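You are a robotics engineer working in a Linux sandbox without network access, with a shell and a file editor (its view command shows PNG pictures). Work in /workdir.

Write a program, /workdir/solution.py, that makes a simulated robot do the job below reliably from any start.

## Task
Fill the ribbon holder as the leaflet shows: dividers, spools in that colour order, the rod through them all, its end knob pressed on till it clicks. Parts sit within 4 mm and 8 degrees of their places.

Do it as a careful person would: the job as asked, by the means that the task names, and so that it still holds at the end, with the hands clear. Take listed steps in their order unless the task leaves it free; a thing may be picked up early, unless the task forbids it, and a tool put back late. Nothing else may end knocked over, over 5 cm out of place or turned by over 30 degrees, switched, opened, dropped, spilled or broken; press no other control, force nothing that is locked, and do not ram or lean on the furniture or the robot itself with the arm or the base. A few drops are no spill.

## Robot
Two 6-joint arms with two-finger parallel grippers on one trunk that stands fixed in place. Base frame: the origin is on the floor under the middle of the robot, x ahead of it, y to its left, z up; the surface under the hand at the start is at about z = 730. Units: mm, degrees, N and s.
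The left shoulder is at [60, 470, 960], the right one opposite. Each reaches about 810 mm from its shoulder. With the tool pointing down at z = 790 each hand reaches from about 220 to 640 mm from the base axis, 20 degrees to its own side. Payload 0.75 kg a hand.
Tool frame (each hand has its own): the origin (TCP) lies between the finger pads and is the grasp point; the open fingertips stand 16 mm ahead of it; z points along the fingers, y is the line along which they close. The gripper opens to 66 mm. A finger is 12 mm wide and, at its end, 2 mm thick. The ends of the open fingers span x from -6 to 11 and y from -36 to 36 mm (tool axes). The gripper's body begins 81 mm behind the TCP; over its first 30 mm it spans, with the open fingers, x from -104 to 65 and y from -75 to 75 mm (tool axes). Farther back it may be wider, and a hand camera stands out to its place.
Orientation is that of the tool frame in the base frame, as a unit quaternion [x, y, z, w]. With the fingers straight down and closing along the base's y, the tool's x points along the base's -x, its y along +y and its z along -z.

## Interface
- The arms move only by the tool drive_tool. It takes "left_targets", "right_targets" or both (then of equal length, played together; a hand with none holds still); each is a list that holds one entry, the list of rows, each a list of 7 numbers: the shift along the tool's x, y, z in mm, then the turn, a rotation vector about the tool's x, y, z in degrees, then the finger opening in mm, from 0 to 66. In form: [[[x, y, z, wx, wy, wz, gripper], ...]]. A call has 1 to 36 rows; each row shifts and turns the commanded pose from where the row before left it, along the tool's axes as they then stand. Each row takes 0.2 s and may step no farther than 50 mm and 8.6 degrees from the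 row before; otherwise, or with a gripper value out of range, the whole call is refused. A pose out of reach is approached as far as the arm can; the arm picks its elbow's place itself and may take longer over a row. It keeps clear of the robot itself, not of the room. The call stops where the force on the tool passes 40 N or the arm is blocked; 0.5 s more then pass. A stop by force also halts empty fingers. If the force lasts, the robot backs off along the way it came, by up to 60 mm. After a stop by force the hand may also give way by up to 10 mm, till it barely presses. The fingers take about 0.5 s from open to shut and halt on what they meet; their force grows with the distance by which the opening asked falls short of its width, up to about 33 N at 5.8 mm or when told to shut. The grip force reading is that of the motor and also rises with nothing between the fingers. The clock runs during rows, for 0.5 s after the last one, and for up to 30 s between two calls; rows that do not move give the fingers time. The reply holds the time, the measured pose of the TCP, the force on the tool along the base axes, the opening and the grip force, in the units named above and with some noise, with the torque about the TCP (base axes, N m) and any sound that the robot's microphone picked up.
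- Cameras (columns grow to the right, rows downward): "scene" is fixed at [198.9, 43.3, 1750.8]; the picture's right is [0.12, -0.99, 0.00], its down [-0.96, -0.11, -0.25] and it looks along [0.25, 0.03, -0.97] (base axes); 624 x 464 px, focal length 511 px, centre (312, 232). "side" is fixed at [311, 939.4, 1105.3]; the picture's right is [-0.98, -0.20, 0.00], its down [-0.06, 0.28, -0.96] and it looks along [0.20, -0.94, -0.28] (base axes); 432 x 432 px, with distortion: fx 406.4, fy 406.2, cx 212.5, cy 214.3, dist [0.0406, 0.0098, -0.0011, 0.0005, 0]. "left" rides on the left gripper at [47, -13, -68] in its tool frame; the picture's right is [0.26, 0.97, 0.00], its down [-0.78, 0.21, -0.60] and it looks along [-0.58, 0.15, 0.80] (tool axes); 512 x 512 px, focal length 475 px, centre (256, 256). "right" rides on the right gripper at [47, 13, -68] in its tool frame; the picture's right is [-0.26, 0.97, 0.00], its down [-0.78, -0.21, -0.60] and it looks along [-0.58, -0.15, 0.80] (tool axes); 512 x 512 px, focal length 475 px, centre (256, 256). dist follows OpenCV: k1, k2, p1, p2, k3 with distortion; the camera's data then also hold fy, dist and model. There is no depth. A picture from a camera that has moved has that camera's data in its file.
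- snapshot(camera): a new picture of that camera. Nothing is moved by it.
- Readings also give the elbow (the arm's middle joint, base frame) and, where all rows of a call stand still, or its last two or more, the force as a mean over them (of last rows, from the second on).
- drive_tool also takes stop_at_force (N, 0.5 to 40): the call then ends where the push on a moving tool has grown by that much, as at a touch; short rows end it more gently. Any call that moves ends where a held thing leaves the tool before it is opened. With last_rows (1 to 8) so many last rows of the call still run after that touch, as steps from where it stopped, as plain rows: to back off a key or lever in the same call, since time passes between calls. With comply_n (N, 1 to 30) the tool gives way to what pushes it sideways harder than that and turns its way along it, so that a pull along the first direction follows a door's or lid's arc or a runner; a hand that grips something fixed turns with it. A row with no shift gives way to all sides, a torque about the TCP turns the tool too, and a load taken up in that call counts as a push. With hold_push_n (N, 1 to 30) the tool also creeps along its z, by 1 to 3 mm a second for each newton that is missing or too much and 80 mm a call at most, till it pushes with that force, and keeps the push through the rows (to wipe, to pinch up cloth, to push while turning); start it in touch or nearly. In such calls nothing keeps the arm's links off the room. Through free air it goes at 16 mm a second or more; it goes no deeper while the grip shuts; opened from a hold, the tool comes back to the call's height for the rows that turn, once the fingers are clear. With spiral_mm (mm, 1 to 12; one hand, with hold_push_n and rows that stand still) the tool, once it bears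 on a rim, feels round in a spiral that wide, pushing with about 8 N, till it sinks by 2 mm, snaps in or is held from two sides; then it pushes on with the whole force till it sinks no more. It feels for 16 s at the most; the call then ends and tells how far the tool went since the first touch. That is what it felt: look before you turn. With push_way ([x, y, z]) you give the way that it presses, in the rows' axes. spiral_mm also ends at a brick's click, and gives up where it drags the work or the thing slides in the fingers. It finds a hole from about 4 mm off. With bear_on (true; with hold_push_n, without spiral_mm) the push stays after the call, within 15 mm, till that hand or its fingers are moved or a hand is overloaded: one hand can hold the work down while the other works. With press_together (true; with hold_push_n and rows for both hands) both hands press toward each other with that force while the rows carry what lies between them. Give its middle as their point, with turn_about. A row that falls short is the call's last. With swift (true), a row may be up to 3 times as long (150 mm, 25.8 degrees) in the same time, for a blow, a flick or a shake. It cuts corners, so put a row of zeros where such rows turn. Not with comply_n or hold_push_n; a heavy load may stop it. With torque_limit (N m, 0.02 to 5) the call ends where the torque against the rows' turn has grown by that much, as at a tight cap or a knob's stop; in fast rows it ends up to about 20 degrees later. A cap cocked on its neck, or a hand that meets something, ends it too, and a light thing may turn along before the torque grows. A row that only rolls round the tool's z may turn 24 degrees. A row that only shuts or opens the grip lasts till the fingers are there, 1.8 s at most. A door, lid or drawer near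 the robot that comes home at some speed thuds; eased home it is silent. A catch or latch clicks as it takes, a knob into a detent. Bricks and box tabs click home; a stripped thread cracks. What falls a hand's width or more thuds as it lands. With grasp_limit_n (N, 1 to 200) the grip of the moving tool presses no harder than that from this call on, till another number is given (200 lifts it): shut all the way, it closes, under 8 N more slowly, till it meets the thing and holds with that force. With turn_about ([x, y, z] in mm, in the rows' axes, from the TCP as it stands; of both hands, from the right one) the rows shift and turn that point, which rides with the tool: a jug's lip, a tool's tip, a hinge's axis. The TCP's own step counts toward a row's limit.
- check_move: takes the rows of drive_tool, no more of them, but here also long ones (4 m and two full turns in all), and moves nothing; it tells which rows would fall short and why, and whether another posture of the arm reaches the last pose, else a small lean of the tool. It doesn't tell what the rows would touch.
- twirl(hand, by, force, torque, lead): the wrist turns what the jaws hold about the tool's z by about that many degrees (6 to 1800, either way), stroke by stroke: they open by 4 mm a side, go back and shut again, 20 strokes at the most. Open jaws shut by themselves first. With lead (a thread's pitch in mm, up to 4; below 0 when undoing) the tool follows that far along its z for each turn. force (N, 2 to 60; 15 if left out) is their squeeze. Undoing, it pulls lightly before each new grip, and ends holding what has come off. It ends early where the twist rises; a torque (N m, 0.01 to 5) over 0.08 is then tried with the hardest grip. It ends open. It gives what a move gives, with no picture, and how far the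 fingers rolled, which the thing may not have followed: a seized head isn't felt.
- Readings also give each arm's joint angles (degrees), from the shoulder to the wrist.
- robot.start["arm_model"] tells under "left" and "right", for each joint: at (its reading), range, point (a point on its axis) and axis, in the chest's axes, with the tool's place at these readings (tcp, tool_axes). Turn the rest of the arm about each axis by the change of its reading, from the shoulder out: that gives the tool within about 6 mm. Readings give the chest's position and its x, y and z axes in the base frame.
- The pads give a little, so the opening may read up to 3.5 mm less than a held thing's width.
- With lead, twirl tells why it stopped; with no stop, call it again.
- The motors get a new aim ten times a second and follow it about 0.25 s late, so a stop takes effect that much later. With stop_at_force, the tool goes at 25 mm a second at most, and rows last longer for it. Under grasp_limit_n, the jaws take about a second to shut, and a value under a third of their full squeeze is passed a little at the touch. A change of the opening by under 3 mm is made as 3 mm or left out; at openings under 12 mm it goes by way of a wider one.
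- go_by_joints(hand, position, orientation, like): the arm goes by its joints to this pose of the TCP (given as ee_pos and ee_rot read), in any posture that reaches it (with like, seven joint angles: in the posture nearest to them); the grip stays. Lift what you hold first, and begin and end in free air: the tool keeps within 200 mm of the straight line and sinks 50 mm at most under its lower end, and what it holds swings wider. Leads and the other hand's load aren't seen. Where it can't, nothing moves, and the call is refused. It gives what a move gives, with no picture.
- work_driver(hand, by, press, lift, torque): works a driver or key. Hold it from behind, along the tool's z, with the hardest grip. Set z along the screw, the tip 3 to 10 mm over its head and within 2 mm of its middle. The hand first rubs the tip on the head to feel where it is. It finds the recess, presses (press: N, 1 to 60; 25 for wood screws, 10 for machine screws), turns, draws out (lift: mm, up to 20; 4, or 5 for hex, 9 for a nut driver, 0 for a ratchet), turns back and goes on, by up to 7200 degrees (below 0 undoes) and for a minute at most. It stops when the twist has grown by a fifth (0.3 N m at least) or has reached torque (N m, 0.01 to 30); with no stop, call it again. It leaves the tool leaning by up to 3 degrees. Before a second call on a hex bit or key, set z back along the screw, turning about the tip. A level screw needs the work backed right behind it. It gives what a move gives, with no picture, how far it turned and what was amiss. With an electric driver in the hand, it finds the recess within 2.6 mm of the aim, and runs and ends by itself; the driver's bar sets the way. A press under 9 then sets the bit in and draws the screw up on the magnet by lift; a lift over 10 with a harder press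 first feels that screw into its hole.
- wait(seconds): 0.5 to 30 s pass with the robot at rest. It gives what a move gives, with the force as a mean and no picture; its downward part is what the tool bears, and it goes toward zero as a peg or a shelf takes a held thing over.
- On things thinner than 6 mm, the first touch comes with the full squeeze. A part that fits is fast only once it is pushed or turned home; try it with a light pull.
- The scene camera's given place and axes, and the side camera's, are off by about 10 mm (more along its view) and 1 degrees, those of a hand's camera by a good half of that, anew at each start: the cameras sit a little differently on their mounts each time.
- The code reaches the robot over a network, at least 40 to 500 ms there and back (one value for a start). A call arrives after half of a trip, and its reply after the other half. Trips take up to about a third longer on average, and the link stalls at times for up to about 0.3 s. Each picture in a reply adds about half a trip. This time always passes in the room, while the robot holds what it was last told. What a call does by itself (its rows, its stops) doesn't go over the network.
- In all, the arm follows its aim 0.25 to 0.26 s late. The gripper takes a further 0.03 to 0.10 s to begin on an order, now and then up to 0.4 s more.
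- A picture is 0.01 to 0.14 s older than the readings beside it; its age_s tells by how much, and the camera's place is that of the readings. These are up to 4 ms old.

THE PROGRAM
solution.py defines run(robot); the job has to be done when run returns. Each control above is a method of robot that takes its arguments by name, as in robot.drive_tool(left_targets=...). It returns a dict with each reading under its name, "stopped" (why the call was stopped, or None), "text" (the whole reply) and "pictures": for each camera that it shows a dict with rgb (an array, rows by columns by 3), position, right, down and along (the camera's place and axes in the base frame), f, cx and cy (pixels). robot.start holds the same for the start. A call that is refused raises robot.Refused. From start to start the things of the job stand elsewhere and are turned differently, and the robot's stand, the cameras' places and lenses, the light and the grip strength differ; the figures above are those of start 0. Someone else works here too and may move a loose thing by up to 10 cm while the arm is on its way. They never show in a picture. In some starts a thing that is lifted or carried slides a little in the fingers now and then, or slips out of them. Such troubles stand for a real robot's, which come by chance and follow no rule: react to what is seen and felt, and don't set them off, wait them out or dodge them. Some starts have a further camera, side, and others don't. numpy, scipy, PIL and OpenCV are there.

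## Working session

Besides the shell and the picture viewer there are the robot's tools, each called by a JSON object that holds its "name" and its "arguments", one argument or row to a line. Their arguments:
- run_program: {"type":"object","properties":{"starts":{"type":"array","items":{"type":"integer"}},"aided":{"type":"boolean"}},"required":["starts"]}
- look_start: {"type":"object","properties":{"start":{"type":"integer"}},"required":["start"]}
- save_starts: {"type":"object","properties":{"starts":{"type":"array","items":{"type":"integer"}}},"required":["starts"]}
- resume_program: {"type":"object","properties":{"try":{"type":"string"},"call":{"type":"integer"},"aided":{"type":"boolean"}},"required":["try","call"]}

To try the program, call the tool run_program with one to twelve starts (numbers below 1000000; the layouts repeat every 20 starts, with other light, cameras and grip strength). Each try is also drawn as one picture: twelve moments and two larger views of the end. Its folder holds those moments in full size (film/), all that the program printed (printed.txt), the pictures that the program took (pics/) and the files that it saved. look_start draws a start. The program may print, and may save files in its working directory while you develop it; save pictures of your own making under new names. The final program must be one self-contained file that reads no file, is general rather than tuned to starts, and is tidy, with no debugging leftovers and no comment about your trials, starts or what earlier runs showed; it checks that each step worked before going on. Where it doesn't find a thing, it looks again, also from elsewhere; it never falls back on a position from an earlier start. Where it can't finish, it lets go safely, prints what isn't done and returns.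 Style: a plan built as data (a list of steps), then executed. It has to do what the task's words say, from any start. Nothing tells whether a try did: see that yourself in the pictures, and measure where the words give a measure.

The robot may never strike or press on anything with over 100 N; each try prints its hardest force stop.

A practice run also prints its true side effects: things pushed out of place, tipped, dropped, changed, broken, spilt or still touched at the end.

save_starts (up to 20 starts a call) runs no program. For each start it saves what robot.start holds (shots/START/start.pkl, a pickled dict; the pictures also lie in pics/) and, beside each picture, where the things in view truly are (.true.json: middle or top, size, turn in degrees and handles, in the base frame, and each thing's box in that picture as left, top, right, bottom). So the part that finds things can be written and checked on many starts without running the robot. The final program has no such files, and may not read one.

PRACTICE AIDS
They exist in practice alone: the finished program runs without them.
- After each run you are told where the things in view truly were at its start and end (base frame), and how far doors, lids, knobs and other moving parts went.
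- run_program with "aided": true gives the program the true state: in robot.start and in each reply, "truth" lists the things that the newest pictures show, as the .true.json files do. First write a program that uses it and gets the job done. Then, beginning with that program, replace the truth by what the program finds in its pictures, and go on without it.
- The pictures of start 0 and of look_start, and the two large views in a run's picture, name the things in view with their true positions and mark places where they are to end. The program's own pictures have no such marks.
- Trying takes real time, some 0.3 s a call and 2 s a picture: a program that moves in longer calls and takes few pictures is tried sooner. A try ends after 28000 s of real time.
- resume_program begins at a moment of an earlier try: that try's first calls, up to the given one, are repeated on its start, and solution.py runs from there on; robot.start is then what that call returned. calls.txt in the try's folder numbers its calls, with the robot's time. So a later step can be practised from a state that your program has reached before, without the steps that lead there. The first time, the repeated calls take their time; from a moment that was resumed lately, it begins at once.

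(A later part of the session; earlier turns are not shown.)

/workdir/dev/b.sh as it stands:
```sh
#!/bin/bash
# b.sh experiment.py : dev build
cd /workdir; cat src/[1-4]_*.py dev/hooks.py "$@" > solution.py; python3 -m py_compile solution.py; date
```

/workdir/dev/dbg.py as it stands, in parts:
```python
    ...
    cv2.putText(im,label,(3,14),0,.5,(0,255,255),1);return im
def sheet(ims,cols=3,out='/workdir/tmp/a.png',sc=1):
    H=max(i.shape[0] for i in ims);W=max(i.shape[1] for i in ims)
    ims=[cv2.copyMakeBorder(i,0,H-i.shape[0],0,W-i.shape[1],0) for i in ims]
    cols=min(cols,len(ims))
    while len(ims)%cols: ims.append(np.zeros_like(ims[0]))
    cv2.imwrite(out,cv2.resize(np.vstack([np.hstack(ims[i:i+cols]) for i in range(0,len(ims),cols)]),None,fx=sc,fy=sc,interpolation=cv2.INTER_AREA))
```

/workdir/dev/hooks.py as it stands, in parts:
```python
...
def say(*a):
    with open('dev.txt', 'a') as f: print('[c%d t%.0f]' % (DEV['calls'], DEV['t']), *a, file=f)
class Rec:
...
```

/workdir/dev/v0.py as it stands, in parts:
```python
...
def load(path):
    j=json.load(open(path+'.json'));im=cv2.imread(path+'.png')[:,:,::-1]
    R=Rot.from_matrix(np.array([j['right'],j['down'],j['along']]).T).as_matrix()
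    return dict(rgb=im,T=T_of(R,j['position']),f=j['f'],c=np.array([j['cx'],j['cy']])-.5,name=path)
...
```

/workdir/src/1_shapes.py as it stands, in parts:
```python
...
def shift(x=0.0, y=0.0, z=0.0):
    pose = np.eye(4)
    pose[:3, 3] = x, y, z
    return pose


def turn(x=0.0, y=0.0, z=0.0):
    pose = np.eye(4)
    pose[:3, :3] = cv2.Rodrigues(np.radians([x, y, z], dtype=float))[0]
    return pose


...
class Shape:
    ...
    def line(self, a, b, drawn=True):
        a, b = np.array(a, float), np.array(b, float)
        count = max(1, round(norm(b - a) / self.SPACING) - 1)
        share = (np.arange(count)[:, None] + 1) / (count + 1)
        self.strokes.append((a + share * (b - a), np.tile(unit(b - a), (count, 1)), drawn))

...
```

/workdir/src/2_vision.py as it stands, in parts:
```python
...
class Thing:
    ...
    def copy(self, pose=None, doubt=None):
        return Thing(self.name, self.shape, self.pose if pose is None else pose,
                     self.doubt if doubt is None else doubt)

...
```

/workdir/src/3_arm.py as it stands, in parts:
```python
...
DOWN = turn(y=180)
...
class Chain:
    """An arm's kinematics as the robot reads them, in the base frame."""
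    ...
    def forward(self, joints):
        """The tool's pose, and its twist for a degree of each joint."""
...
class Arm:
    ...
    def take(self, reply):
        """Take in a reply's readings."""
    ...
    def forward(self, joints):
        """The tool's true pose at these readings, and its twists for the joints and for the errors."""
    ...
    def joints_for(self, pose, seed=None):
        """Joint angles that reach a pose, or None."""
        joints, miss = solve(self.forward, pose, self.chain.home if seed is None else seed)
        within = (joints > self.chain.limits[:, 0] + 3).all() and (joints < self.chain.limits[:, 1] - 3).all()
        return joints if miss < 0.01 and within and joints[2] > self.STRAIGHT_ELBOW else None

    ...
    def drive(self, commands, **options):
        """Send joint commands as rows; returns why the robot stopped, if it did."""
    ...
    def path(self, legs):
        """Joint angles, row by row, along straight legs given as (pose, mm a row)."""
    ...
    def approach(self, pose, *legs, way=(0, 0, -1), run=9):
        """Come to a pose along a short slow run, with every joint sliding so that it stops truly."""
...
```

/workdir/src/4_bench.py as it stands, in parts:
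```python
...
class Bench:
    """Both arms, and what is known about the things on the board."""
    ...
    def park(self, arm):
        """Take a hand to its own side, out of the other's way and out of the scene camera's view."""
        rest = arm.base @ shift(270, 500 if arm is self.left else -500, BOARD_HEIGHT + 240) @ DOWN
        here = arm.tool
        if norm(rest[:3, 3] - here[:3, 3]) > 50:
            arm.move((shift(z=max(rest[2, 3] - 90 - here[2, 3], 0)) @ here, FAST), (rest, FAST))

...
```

```bash
cd /workdir; cat > tmp/t.py <<'E'
import sys;sys.path.insert(0,'dev');from dbg import *
g=lib()
for r in ('009_start0','009_start12'):
  for n in ('42','14','-14','-42'):
    d=pickle.load(open(f'runs/{r}/cp_over{n}.pkl','rb'));a=d['arms'][0]
    print(r,n,'q',a['joints'],'ways',a['ways'],'q-cmd',a['joints']-a['command'],'lag',np.where(a['ways']>0,a['lag'][1],a['lag'][-1]))
print(json.dumps(d['start']['arm_model']['left']))
E
python3 tmp/t.py
```

```text
009_start0 42 q [37.59 37.32 83.65 -4.49 51.1  39.51] ways [-1.  1.  1. -1. -1. -1.] q-cmd [ 0.07 -0.28 -0.6   0.6   0.53 -0.  ] lag [-0.13 -0.19 -0.82  0.47  0.61 -0.02]
009_start0 14 q [40.62 39.58 79.   -6.65 52.86 43.72] ways [-1.  1.  1. -1. -1.  1.] q-cmd [ 0.14 -0.68 -0.02  0.15  0.28 -0.17] lag [ 0.02 -0.52 -0.23  0.05  0.32  0.02]
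009_start0 -14 q [42.57 43.63 70.87 -2.99 58.49 43.21] ways [-1.  1.  1.  1. -1. -1.] q-cmd [ 0.21 -0.43 -0.41 -0.18  0.12 -0.02] lag [-0.03 -0.4  -0.38 -0.43  0.13 -0.01]
009_start0 -42 q [45.31 47.82 62.98 -4.56 62.74 46.29] ways [-1.  1.  1.  1. -1. -1.] q-cmd [ 0.2  -0.3  -0.29 -0.2   0.11  0.25] lag [-0.08 -0.35 -0.25 -0.38  0.09  0.14]
009_start12 42 q [32.56 34.23 89.04 -4.53 51.55 38.56] ways [-1.  1.  1.  1. -1. -1.] q-cmd [ 0.15 -0.3  -0.58  0.51  0.32 -0.26] lag [ 0.15 -0.3  -0.49  0.09  0.27  0.08]
009_start12 14 q [35.45 36.32 85.14 -5.71 51.99 40.66] ways [-1.  1.  1.  1. -1.  1.] q-cmd [ 0.02 -0.55 -0.26 -0.02  0.28 -0.38] lag [-0.02 -0.49 -0.26 -0.29  0.22 -0.22]
009_start12 -14 q [38.   40.21 77.79 -5.52 57.1  42.93] ways [-1.  1.  1.  1. -1. -1.] q-cmd [ 0.12 -0.47 -0.38 -0.35  0.43  0.11] lag [ 0.05 -0.46 -0.4  -0.48  0.4   0.21]
009_start12 -42 q [40.11 44.22 70.55 -5.03 60.31 44.92] ways [-1.  1.  1.  1. -1. -1.] q-cmd [ 0.14 -0.47 -0.37 -0.25  0.18  0.28] lag [ 0.09 -0.52 -0.25 -0.49  0.17  0.32]
{"at": [60.05, 12.23, 0.0, 73.43, 0.02, 95.25, 59.88], "range": [[-175.0, 175.0], [-104.0, 70.0], [0.0, 0.0], [2.0, 178.0], [-175.0, 175.0], [-105.0, 126.0], [-175.0, 175.0]], "point": [[60.0, 470.0, -48.1], [60.0, 470.0, 0.0], [60.0, 470.0, 0.0], [120.8, 364.5, 280.6], [220.4, 191.7, 295.7], [270.1, 105.3, 303.3], [269.3, 106.8, 198.5]], "axis": [[0.0, 0.0, -1.0], [0.8664, 0.4993, 0.0], [0.0, 0.0, 0.0], [0.8664, 0.4993, 0.0], [-0.4979, 0.8639, -0.0757], [0.8664, 0.4993, -0.0004], [0.0083, -0.0136, 0.9999]], "slides": [false, false, false, false, false, false, false], "tcp": [268.6, 108.1, 103.6], "tool_axes": [[-1.0, 0.0021, 0.0075], [0.0022, 0.9999, 0.0136], [-0.0075, 0.0136, -0.9999]]}
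```

```bash
cd /workdir; cat > dev/e8.py <<'E'

def run(robot):
    robot = Rec(robot)
    bench = Bench(robot); OUT=[]
    for arm in bench.arms: arm.base=inv(shift(490,122,739))
    L=bench.left; bench.park(bench.right)
    def go(tag, *cmds):
        L.drive(list(cmds)); r=L.reply
        OUT.append(dict(tag=tag,cmd=L.command,q=L.joints,raw=np.array(r['left_joint angles'])[Chain.REAL],p=r['left_ee_pos'],aim=L.aim,F=np.r_[L.force,r['left_torque']],t=r['clock']))
    try:
        pose=shift(0,0,150)@turn(y=-10)@DOWN
        L.approach(pose); q0=L.joints_for(pose,L.joints)
        for j,step,n in ((0,.03,40),(5,.1,24),(1,.08,45),(2,.06,40),(3,.08,24),(4,.08,24)):
            e=np.eye(6)[j]
            go('pre',q0-4*e,q0-3*e,q0-2*e,q0-e,q0)
            for k in range(1,n+1): go('J%d+'%(j+1),q0+e*step*k)
            for k in range(1,n+1): go('J%d-'%(j+1),q0+e*step*(n-k))
        for name,d in (('z',(0,0,-1)),('x',(1,0,0))):
            d=np.array(d,float)
            go('pre',*[L.joints_for(shift(*(d*s))@pose,q0) for s in (-40,-30,-20,-10,-5,0)])
            for k in range(1,41): go(name,L.joints_for(shift(*(d*.3*k))@pose,q0))
            for k in range(6): go(name+'still',L.command)
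    finally: pickle.dump((OUT,L.chain.__dict__),open('out.pkl','wb'))
E
dev/b.sh dev/e8.py
```

```text
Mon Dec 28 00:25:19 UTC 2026
```

{"name": "run_program", "arguments": {
  "starts": [0],
  "aided": true
}}

```text
start 0: the program ran to its end; ended at 396 s after 496 calls; force stops 0; side effects: none; picture: runs/010_start0/film.png
truly, at the start (base frame, mm): ribbon spool middle [380.0, -25.0, 765.0], turned 0.0 degrees; ribbon spool middle [380.0, -181.0, 765.0], turned 0.0 degrees; ribbon spool middle [380.0, -129.0, 765.0], turned 0.0 degrees; ribbon spool middle [380.0, 27.0, 765.0], turned 0.0 degrees; ribbon spool middle [380.0, -77.0, 765.0], turned 0.0 degrees; divider middle [530.0, -68.0, 759.0], turned -90.0 degrees; divider middle [530.0, -108.0, 759.0], turned -90.0 degrees; divider middle [530.0, -148.0, 759.0], turned -90.0 degrees; divider middle [530.0, -188.0, 759.0], turned -90.0 degrees; spool rod middle [360.0, 324.0, 757.0], turned -179.0 degrees; end knob middle [346.0, 133.0, 748.0], turned 7.0 degrees; ribbon work board middle [450.0, 122.0, 744.0], turned -90.0 degrees; ribbon holder middle [490.0, 122.0, 767.0], turned -90.0 degrees
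truly, at the end (base frame, mm): ribbon spool middle [380.0, -25.0, 765.0], turned 0.0 degrees; ribbon spool middle [380.0, -181.0, 765.0], turned 0.0 degrees; ribbon spool middle [380.0, -129.0, 765.0], turned 0.0 degrees; ribbon spool middle [380.0, 27.0, 765.0], turned 0.0 degrees; ribbon spool middle [380.0, -77.0, 765.0], turned 0.0 degrees; divider middle [530.0, -68.0, 759.0], turned -90.0 degrees; divider middle [530.0, -108.0, 759.0], turned -90.0 degrees; divider middle [530.0, -148.0, 759.0], turned -90.0 degrees; divider middle [530.0, -188.0, 759.0], turned -90.0 degrees; spool rod middle [360.0, 324.0, 757.0], turned -179.0 degrees; end knob middle [346.0, 133.0, 748.0], turned 7.0 degrees; ribbon holder middle [490.0, 122.0, 767.0], turned -90.0 degrees; ribbon work board middle [450.0, 122.0, 744.0], turned -90.0 degrees; ribbon holder leaflet middle [784.0, 212.0, 863.0], turned -100.0 degrees
```

```bash
cd /workdir; cat > tmp/t.py <<'E'
import sys;sys.path.insert(0,'dev');from dbg import *
import matplotlib; matplotlib.use('Agg'); import matplotlib.pyplot as plt
O,ch=pickle.load(open('runs/010_start0/out.pkl','rb'))
groups=['J1','J2','J3','J4','J5','J6','z','x']
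fig,ax=plt.subplots(4,2,figsize=(16,14))
for a,gp in zip(ax.ravel(),groups):
    o=[x for x in O if x['tag'].startswith(gp)]
    d=np.array([x['q']-x['cmd'] for x in o])
    for j in range(6): a.plot(d[:,j],'.-',label='J%d'%(j+1))
    a.set_title(gp+' q-cmd');a.grid()
ax[0,0].legend();plt.tight_layout();plt.savefig('tmp/a.png',dpi=80)
E
python3 tmp/t.py
```

```text
Traceback (most recent call last):
  File "/workdir/tmp/t.py", line 2, in <module>
    import matplotlib; matplotlib.use('Agg'); import matplotlib.pyplot as plt
    ^^^^^^^^^^^^^^^^^
ModuleNotFoundError: No module named 'matplotlib'
```

```bash
cd /workdir; cat >> dev/dbg.py <<'E'
COL=[(255,0,0),(0,140,255),(0,170,0),(0,0,255),(200,0,200),(60,60,60),(200,200,0),(0,200,200)]
def plot(ys,title='',x=None,W=700,H=330,names=None,lim=None,lines=True):
    ys=np.array(ys,float);ys=ys[:,None] if ys.ndim==1 else ys
    x=np.arange(len(ys)) if x is None else np.array(x,float)
    im=np.full((H,W,3),255,np.uint8);lo,hi=lim or (np.nanmin(ys),np.nanmax(ys));hi+=1e-6
    X=lambda v:int(45+(W-55)*(v-x.min())/(np.ptp(x)+1e-9));Y=lambda v:int(H-18-(H-42)*(v-lo)/(hi-lo))
    st=[s for s in(.01,.02,.05,.1,.2,.5,1,2,5,10,20,50,100,1000) if (hi-lo)/s<10][0]
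    for v in np.arange(np.ceil(lo/st)*st,hi,st): cv2.line(im,(45,Y(v)),(W,Y(v)),(215,215,215));cv2.putText(im,'%.2f'%v,(0,Y(v)+4),0,.4,(0,0,0))
    for v in np.linspace(x.min(),x.max(),6): cv2.putText(im,'%.1f'%v,(X(v)-15,H-3),0,.4,(0,0,0))
    for j in range(ys.shape[1]):
        p=[(X(a),Y(b)) for a,b in zip(x,ys[:,j]) if np.isfinite(b)]
        if lines: cv2.polylines(im,[np.array(p)],False,COL[j%8],1,cv2.LINE_AA)
        for q in p: cv2.circle(im,q,2,COL[j%8],-1)
        cv2.putText(im,(names or [str(k+1) for k in range(9)])[j],(W-330+45*j,14),0,.5,COL[j%8],2)
    cv2.putText(im,title,(50,14),0,.5,(0,0,0),1);return im
E
cat > tmp/t.py <<'E'
import sys;sys.path.insert(0,'dev');from dbg import *
O,ch=pickle.load(open('runs/010_start0/out.pkl','rb'))
groups=['J1','J2','J3','J4','J5','J6','z','x']
sheet([plot([x['q']-x['cmd'] for x in O if x['tag'].startswith(gp)],gp+' q-cmd') for gp in groups],2)
E
python3 tmp/t.py
```

```text
(no output)
```

View /workdir/tmp/a.png

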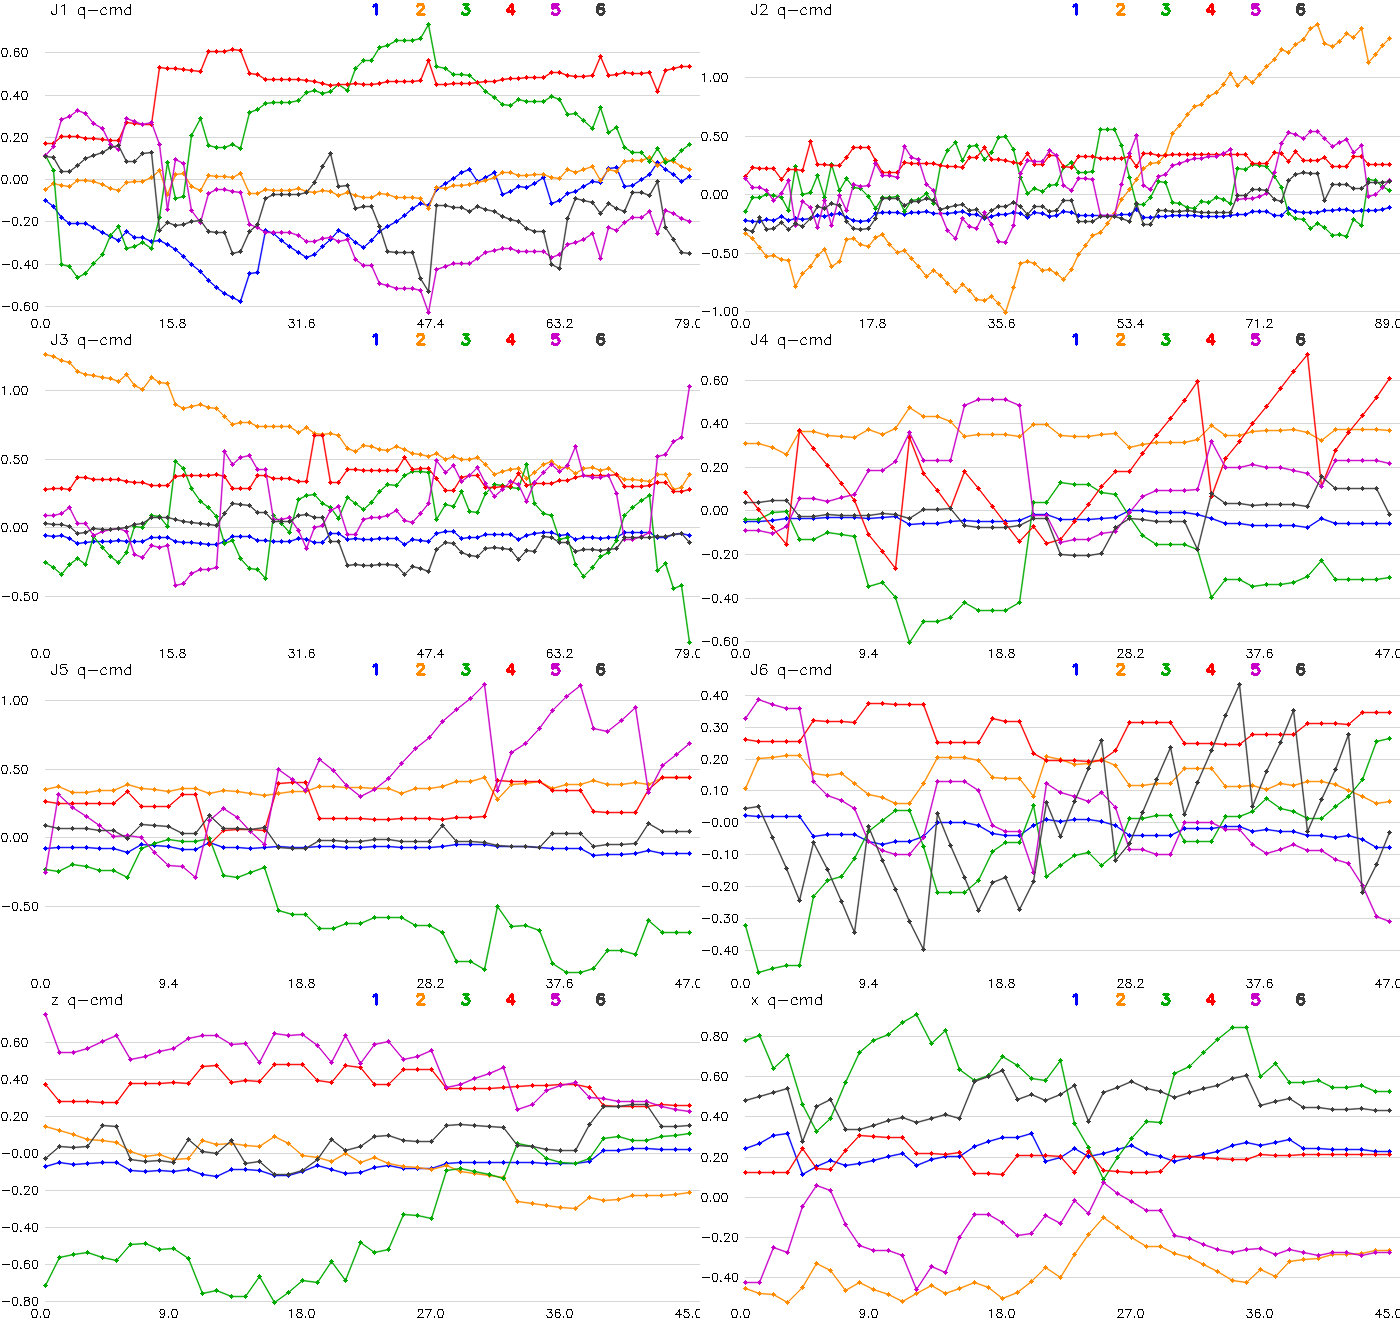

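```bash
cd /workdir; cat > tmp/t.py <<'E'
import sys;sys.path.insert(0,'dev');from dbg import *
g=lib();C=g['Chain'].__new__(g['Chain']);
O,ch=pickle.load(open('runs/010_start0/out.pkl','rb'));C.__dict__.update(ch)
for x in O:
    T,J=C.forward(x['q']);J=J.copy();J[:3]*=180/np.pi/1000
    x['tau']=J.T@x['F'];x['e']=g['twist'](T,x['aim'])
ims=[]
for gp in ['J1','J4','J6','z']:
    o=[x for x in O if x['tag'].startswith(gp)]
    ims+=[plot([x['tau'] for x in o],gp+' tau'),plot([x['e']*[1,1,1,4,4,4] for x in o],gp+' cart err (rot x4)')]
sheet(ims,2)
for j in range(6):
    a=np.array([x['q'][j]-x['cmd'][j] for x in O]);b=np.array([x['tau'][j] for x in O]);p=np.polyfit(a,b,1);print(j+1,p,np.corrcoef(a,b)[0,1],np.std(b-np.polyval(p,a)))
E
python3 tmp/t.py
```

```text
1 [-0.07 -0.02] -0.03241081653048226 0.2943330595454694
2 [0.4  0.01] 0.25077834321319675 0.7328963609116615
3 [1.01 0.17] 0.27844009884687493 1.3723210079662664
4 [ 0.03 -0.01] 0.044319657952255044 0.10738193671609737
5 [-0.08  0.12] -0.026732686358817575 0.9687864370733442
6 [-0.01  0.  ] -0.09099300539381072 0.02221159545124553
```

View /workdir/tmp/a.png

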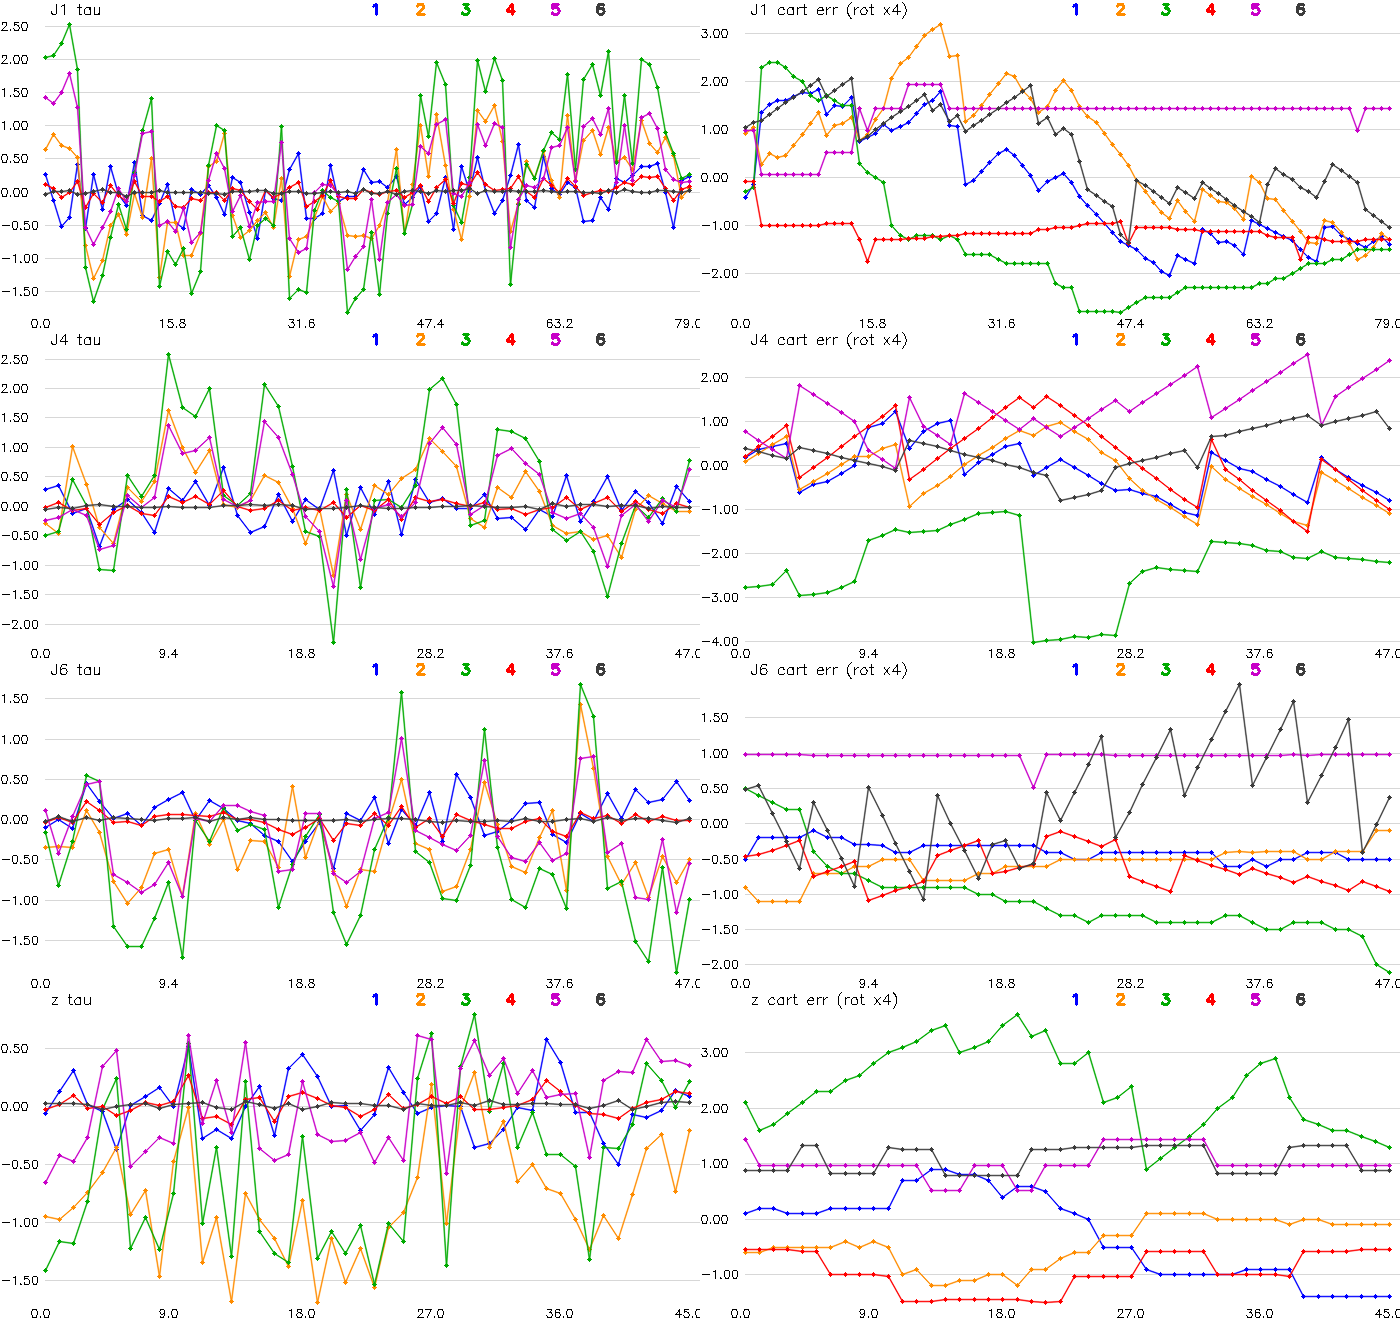

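```bash
cd /workdir; cat > dev/e9.py <<'E'

def run(robot):
    robot = Rec(robot)
    bench = Bench(robot); OUT=[]
    for arm in bench.arms: arm.base=inv(shift(490,122,739))
    L=bench.left; bench.park(bench.right)
    def gj(q):
        T=L.chain.forward(q)[0]
        r=robot.go_by_joints(hand='left',position=T[:3,3].tolist(),orientation=Rotation.from_matrix(T[:3,:3]).as_quat().tolist(),like=np.insert(q,2,0).tolist())
        L.take(r);L.aim=T;L.command=q
    def go(tag, *cmds):
        for q in cmds:
            try: gj(q)
            except robot.Refused as e: say('refused',e)
        r=L.reply
        OUT.append(dict(tag=tag,cmd=L.command,q=L.joints,raw=np.array(r['left_joint angles'])[Chain.REAL],p=r['left_ee_pos'],aim=L.aim,F=np.r_[L.force,r['left_torque']],t=r['clock']))
    try:
        pose=shift(0,0,150)@turn(y=-10)@DOWN
        L.approach(pose); q0=L.joints_for(pose,L.joints)
        for j,step,n in ((0,.04,15),(1,.15,20),(2,.1,15),(3,.1,12),(4,.1,12),(5,.1,12)):
            e=np.eye(6)[j]
            go('pre',q0-4*e,q0)
            for k in range(1,n+1): go('J%d+'%(j+1),q0+e*step*k)
            for k in range(1,n+1): go('J%d-'%(j+1),q0+e*step*(n-k))
        for name,d in (('z',(0,0,-1)),('x',(1,0,0))):
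            d=np.array(d,float)
            go('pre',*[L.joints_for(shift(*(d*s))@pose,q0) for s in (-40,0)])
            for k in range(1,21): go(name,L.joints_for(shift(*(d*.6*k))@pose,q0))
            for k in range(4):
                L.drive([L.command]); go(name+'still')
    finally: pickle.dump((OUT,L.chain.__dict__),open('out.pkl','wb'))
E
dev/b.sh dev/e9.py
```

```text
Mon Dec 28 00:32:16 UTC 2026
```

{"name": "run_program", "arguments": {
  "starts": [0],
  "aided": true
}}

```text
start 0: the program ran to its end; ended at 190 s after 238 calls; force stops 0; side effects: none; picture: runs/011_start0/film.png
truly, at the start (base frame, mm): ribbon spool middle [380.0, -25.0, 765.0], turned 0.0 degrees; ribbon spool middle [380.0, -181.0, 765.0], turned 0.0 degrees; ribbon spool middle [380.0, -129.0, 765.0], turned 0.0 degrees; ribbon spool middle [380.0, 27.0, 765.0], turned 0.0 degrees; ribbon spool middle [380.0, -77.0, 765.0], turned 0.0 degrees; divider middle [530.0, -68.0, 759.0], turned -90.0 degrees; divider middle [530.0, -108.0, 759.0], turned -90.0 degrees; divider middle [530.0, -148.0, 759.0], turned -90.0 degrees; divider middle [530.0, -188.0, 759.0], turned -90.0 degrees; spool rod middle [360.0, 324.0, 757.0], turned -179.0 degrees; end knob middle [346.0, 133.0, 748.0], turned 7.0 degrees; ribbon work board middle [450.0, 122.0, 744.0], turned -90.0 degrees; ribbon holder middle [490.0, 122.0, 767.0], turned -90.0 degrees
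truly, at the end (base frame, mm): ribbon spool middle [380.0, -25.0, 765.0], turned 0.0 degrees; ribbon spool middle [380.0, -181.0, 765.0], turned 0.0 degrees; ribbon spool middle [380.0, -129.0, 765.0], turned 0.0 degrees; ribbon spool middle [380.0, 27.0, 765.0], turned 0.0 degrees; ribbon spool middle [380.0, -77.0, 765.0], turned 0.0 degrees; divider middle [530.0, -68.0, 759.0], turned -90.0 degrees; divider middle [530.0, -108.0, 759.0], turned -90.0 degrees; divider middle [530.0, -148.0, 759.0], turned -90.0 degrees; divider middle [530.0, -188.0, 759.0], turned -90.0 degrees; spool rod middle [360.0, 324.0, 757.0], turned -179.0 degrees; end knob middle [346.0, 133.0, 748.0], turned 7.0 degrees; ribbon holder middle [490.0, 122.0, 767.0], turned -90.0 degrees; ribbon work board middle [450.0, 122.0, 744.0], turned -90.0 degrees; ribbon holder leaflet middle [784.0, 212.0, 863.0], turned -100.0 degrees
```

```bash
cd /workdir; head -8 runs/011_start0/dev.txt | cut -c1-400; grep -c refused runs/011_start0/dev.txt; sed -n 1,12p runs/011_start0/calls.txt; cat > tmp/t.py <<'E'
import sys;sys.path.insert(0,'dev');from dbg import *
O,ch=pickle.load(open('runs/011_start0/out.pkl','rb'))
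groups=['J1','J2','J3','J4','J5','J6','z','x']
sheet([plot([x['q']-x['cmd'] for x in O if x['tag'].startswith(gp)],gp+' q-cmd') for gp in groups],2)
E
python3 tmp/t.py
```

```text
1 2.8 s drive_tool
2 5.6 s drive_tool
3 6.5 s go_by_joints
4 7.3 s go_by_joints
5 8.1 s go_by_joints
6 8.9 s go_by_joints
7 9.6 s go_by_joints
8 10.4 s go_by_joints
9 11.2 s go_by_joints
10 11.9 s go_by_joints
11 12.7 s go_by_joints
12 13.5 s go_by_jointshead: cannot open 'runs/011_start0/dev.txt' for reading: No such file or directory
grep: runs/011_start0/dev.txt: No such file or directory
```

View /workdir/tmp/a.png

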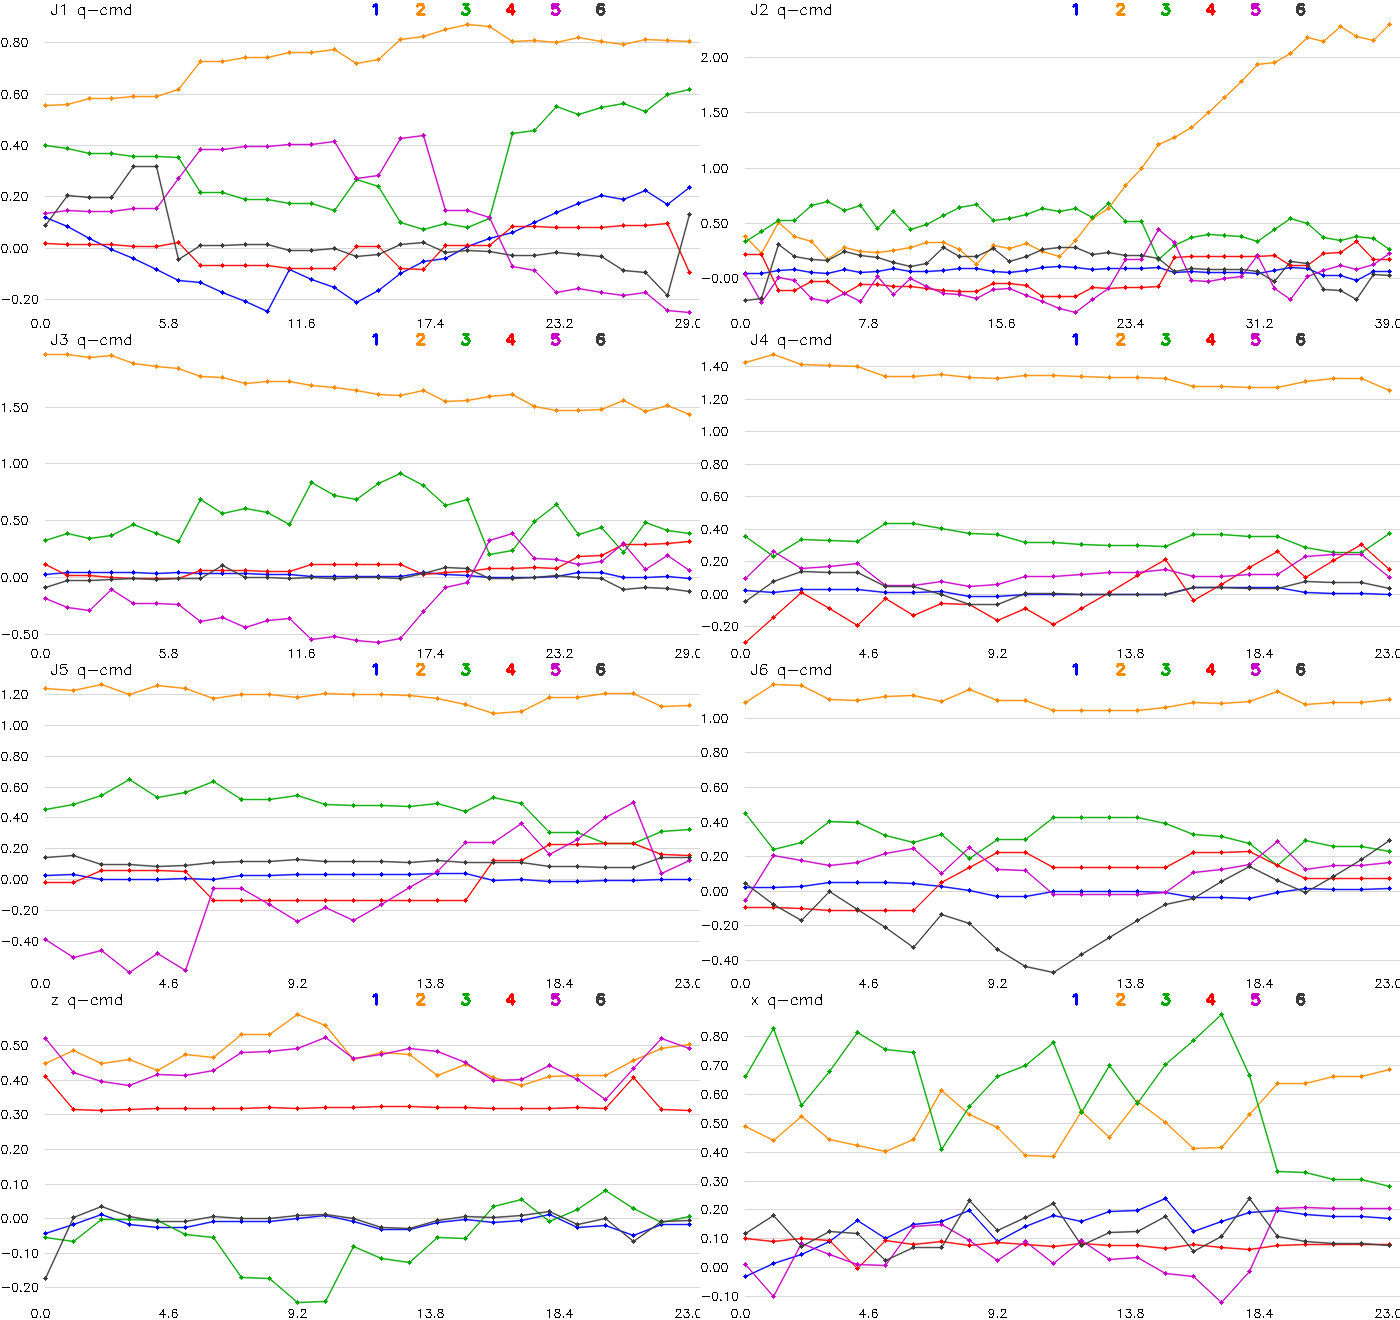

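```bash
cd /workdir; ls -la tmp/a.png runs/011_start0
```

```text
-rw-r--r-- 1 agent agent 298767 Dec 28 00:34 tmp/a.png

runs/011_start0:
total 1264
drwxr-xr-x  4 agent agent    4096 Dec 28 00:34 .
drwxr-xr-x 28 agent agent    4096 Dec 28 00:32 ..
-rw-r--r--  1 agent agent    5693 Jan  1  1970 calls.txt
drwxr-xr-x  2 agent agent    4096 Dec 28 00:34 film
-rw-r--r--  1 agent agent 1095444 Jan  1  1970 film.png
-rw-r--r--  1 agent agent  122420 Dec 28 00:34 out.pkl
drwxr-xr-x  2 agent agent    4096 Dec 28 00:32 pics
-rw-r--r--  1 agent agent       0 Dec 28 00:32 printed.txt
-rw-r--r--  1 agent agent   48761 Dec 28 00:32 solution.py
```

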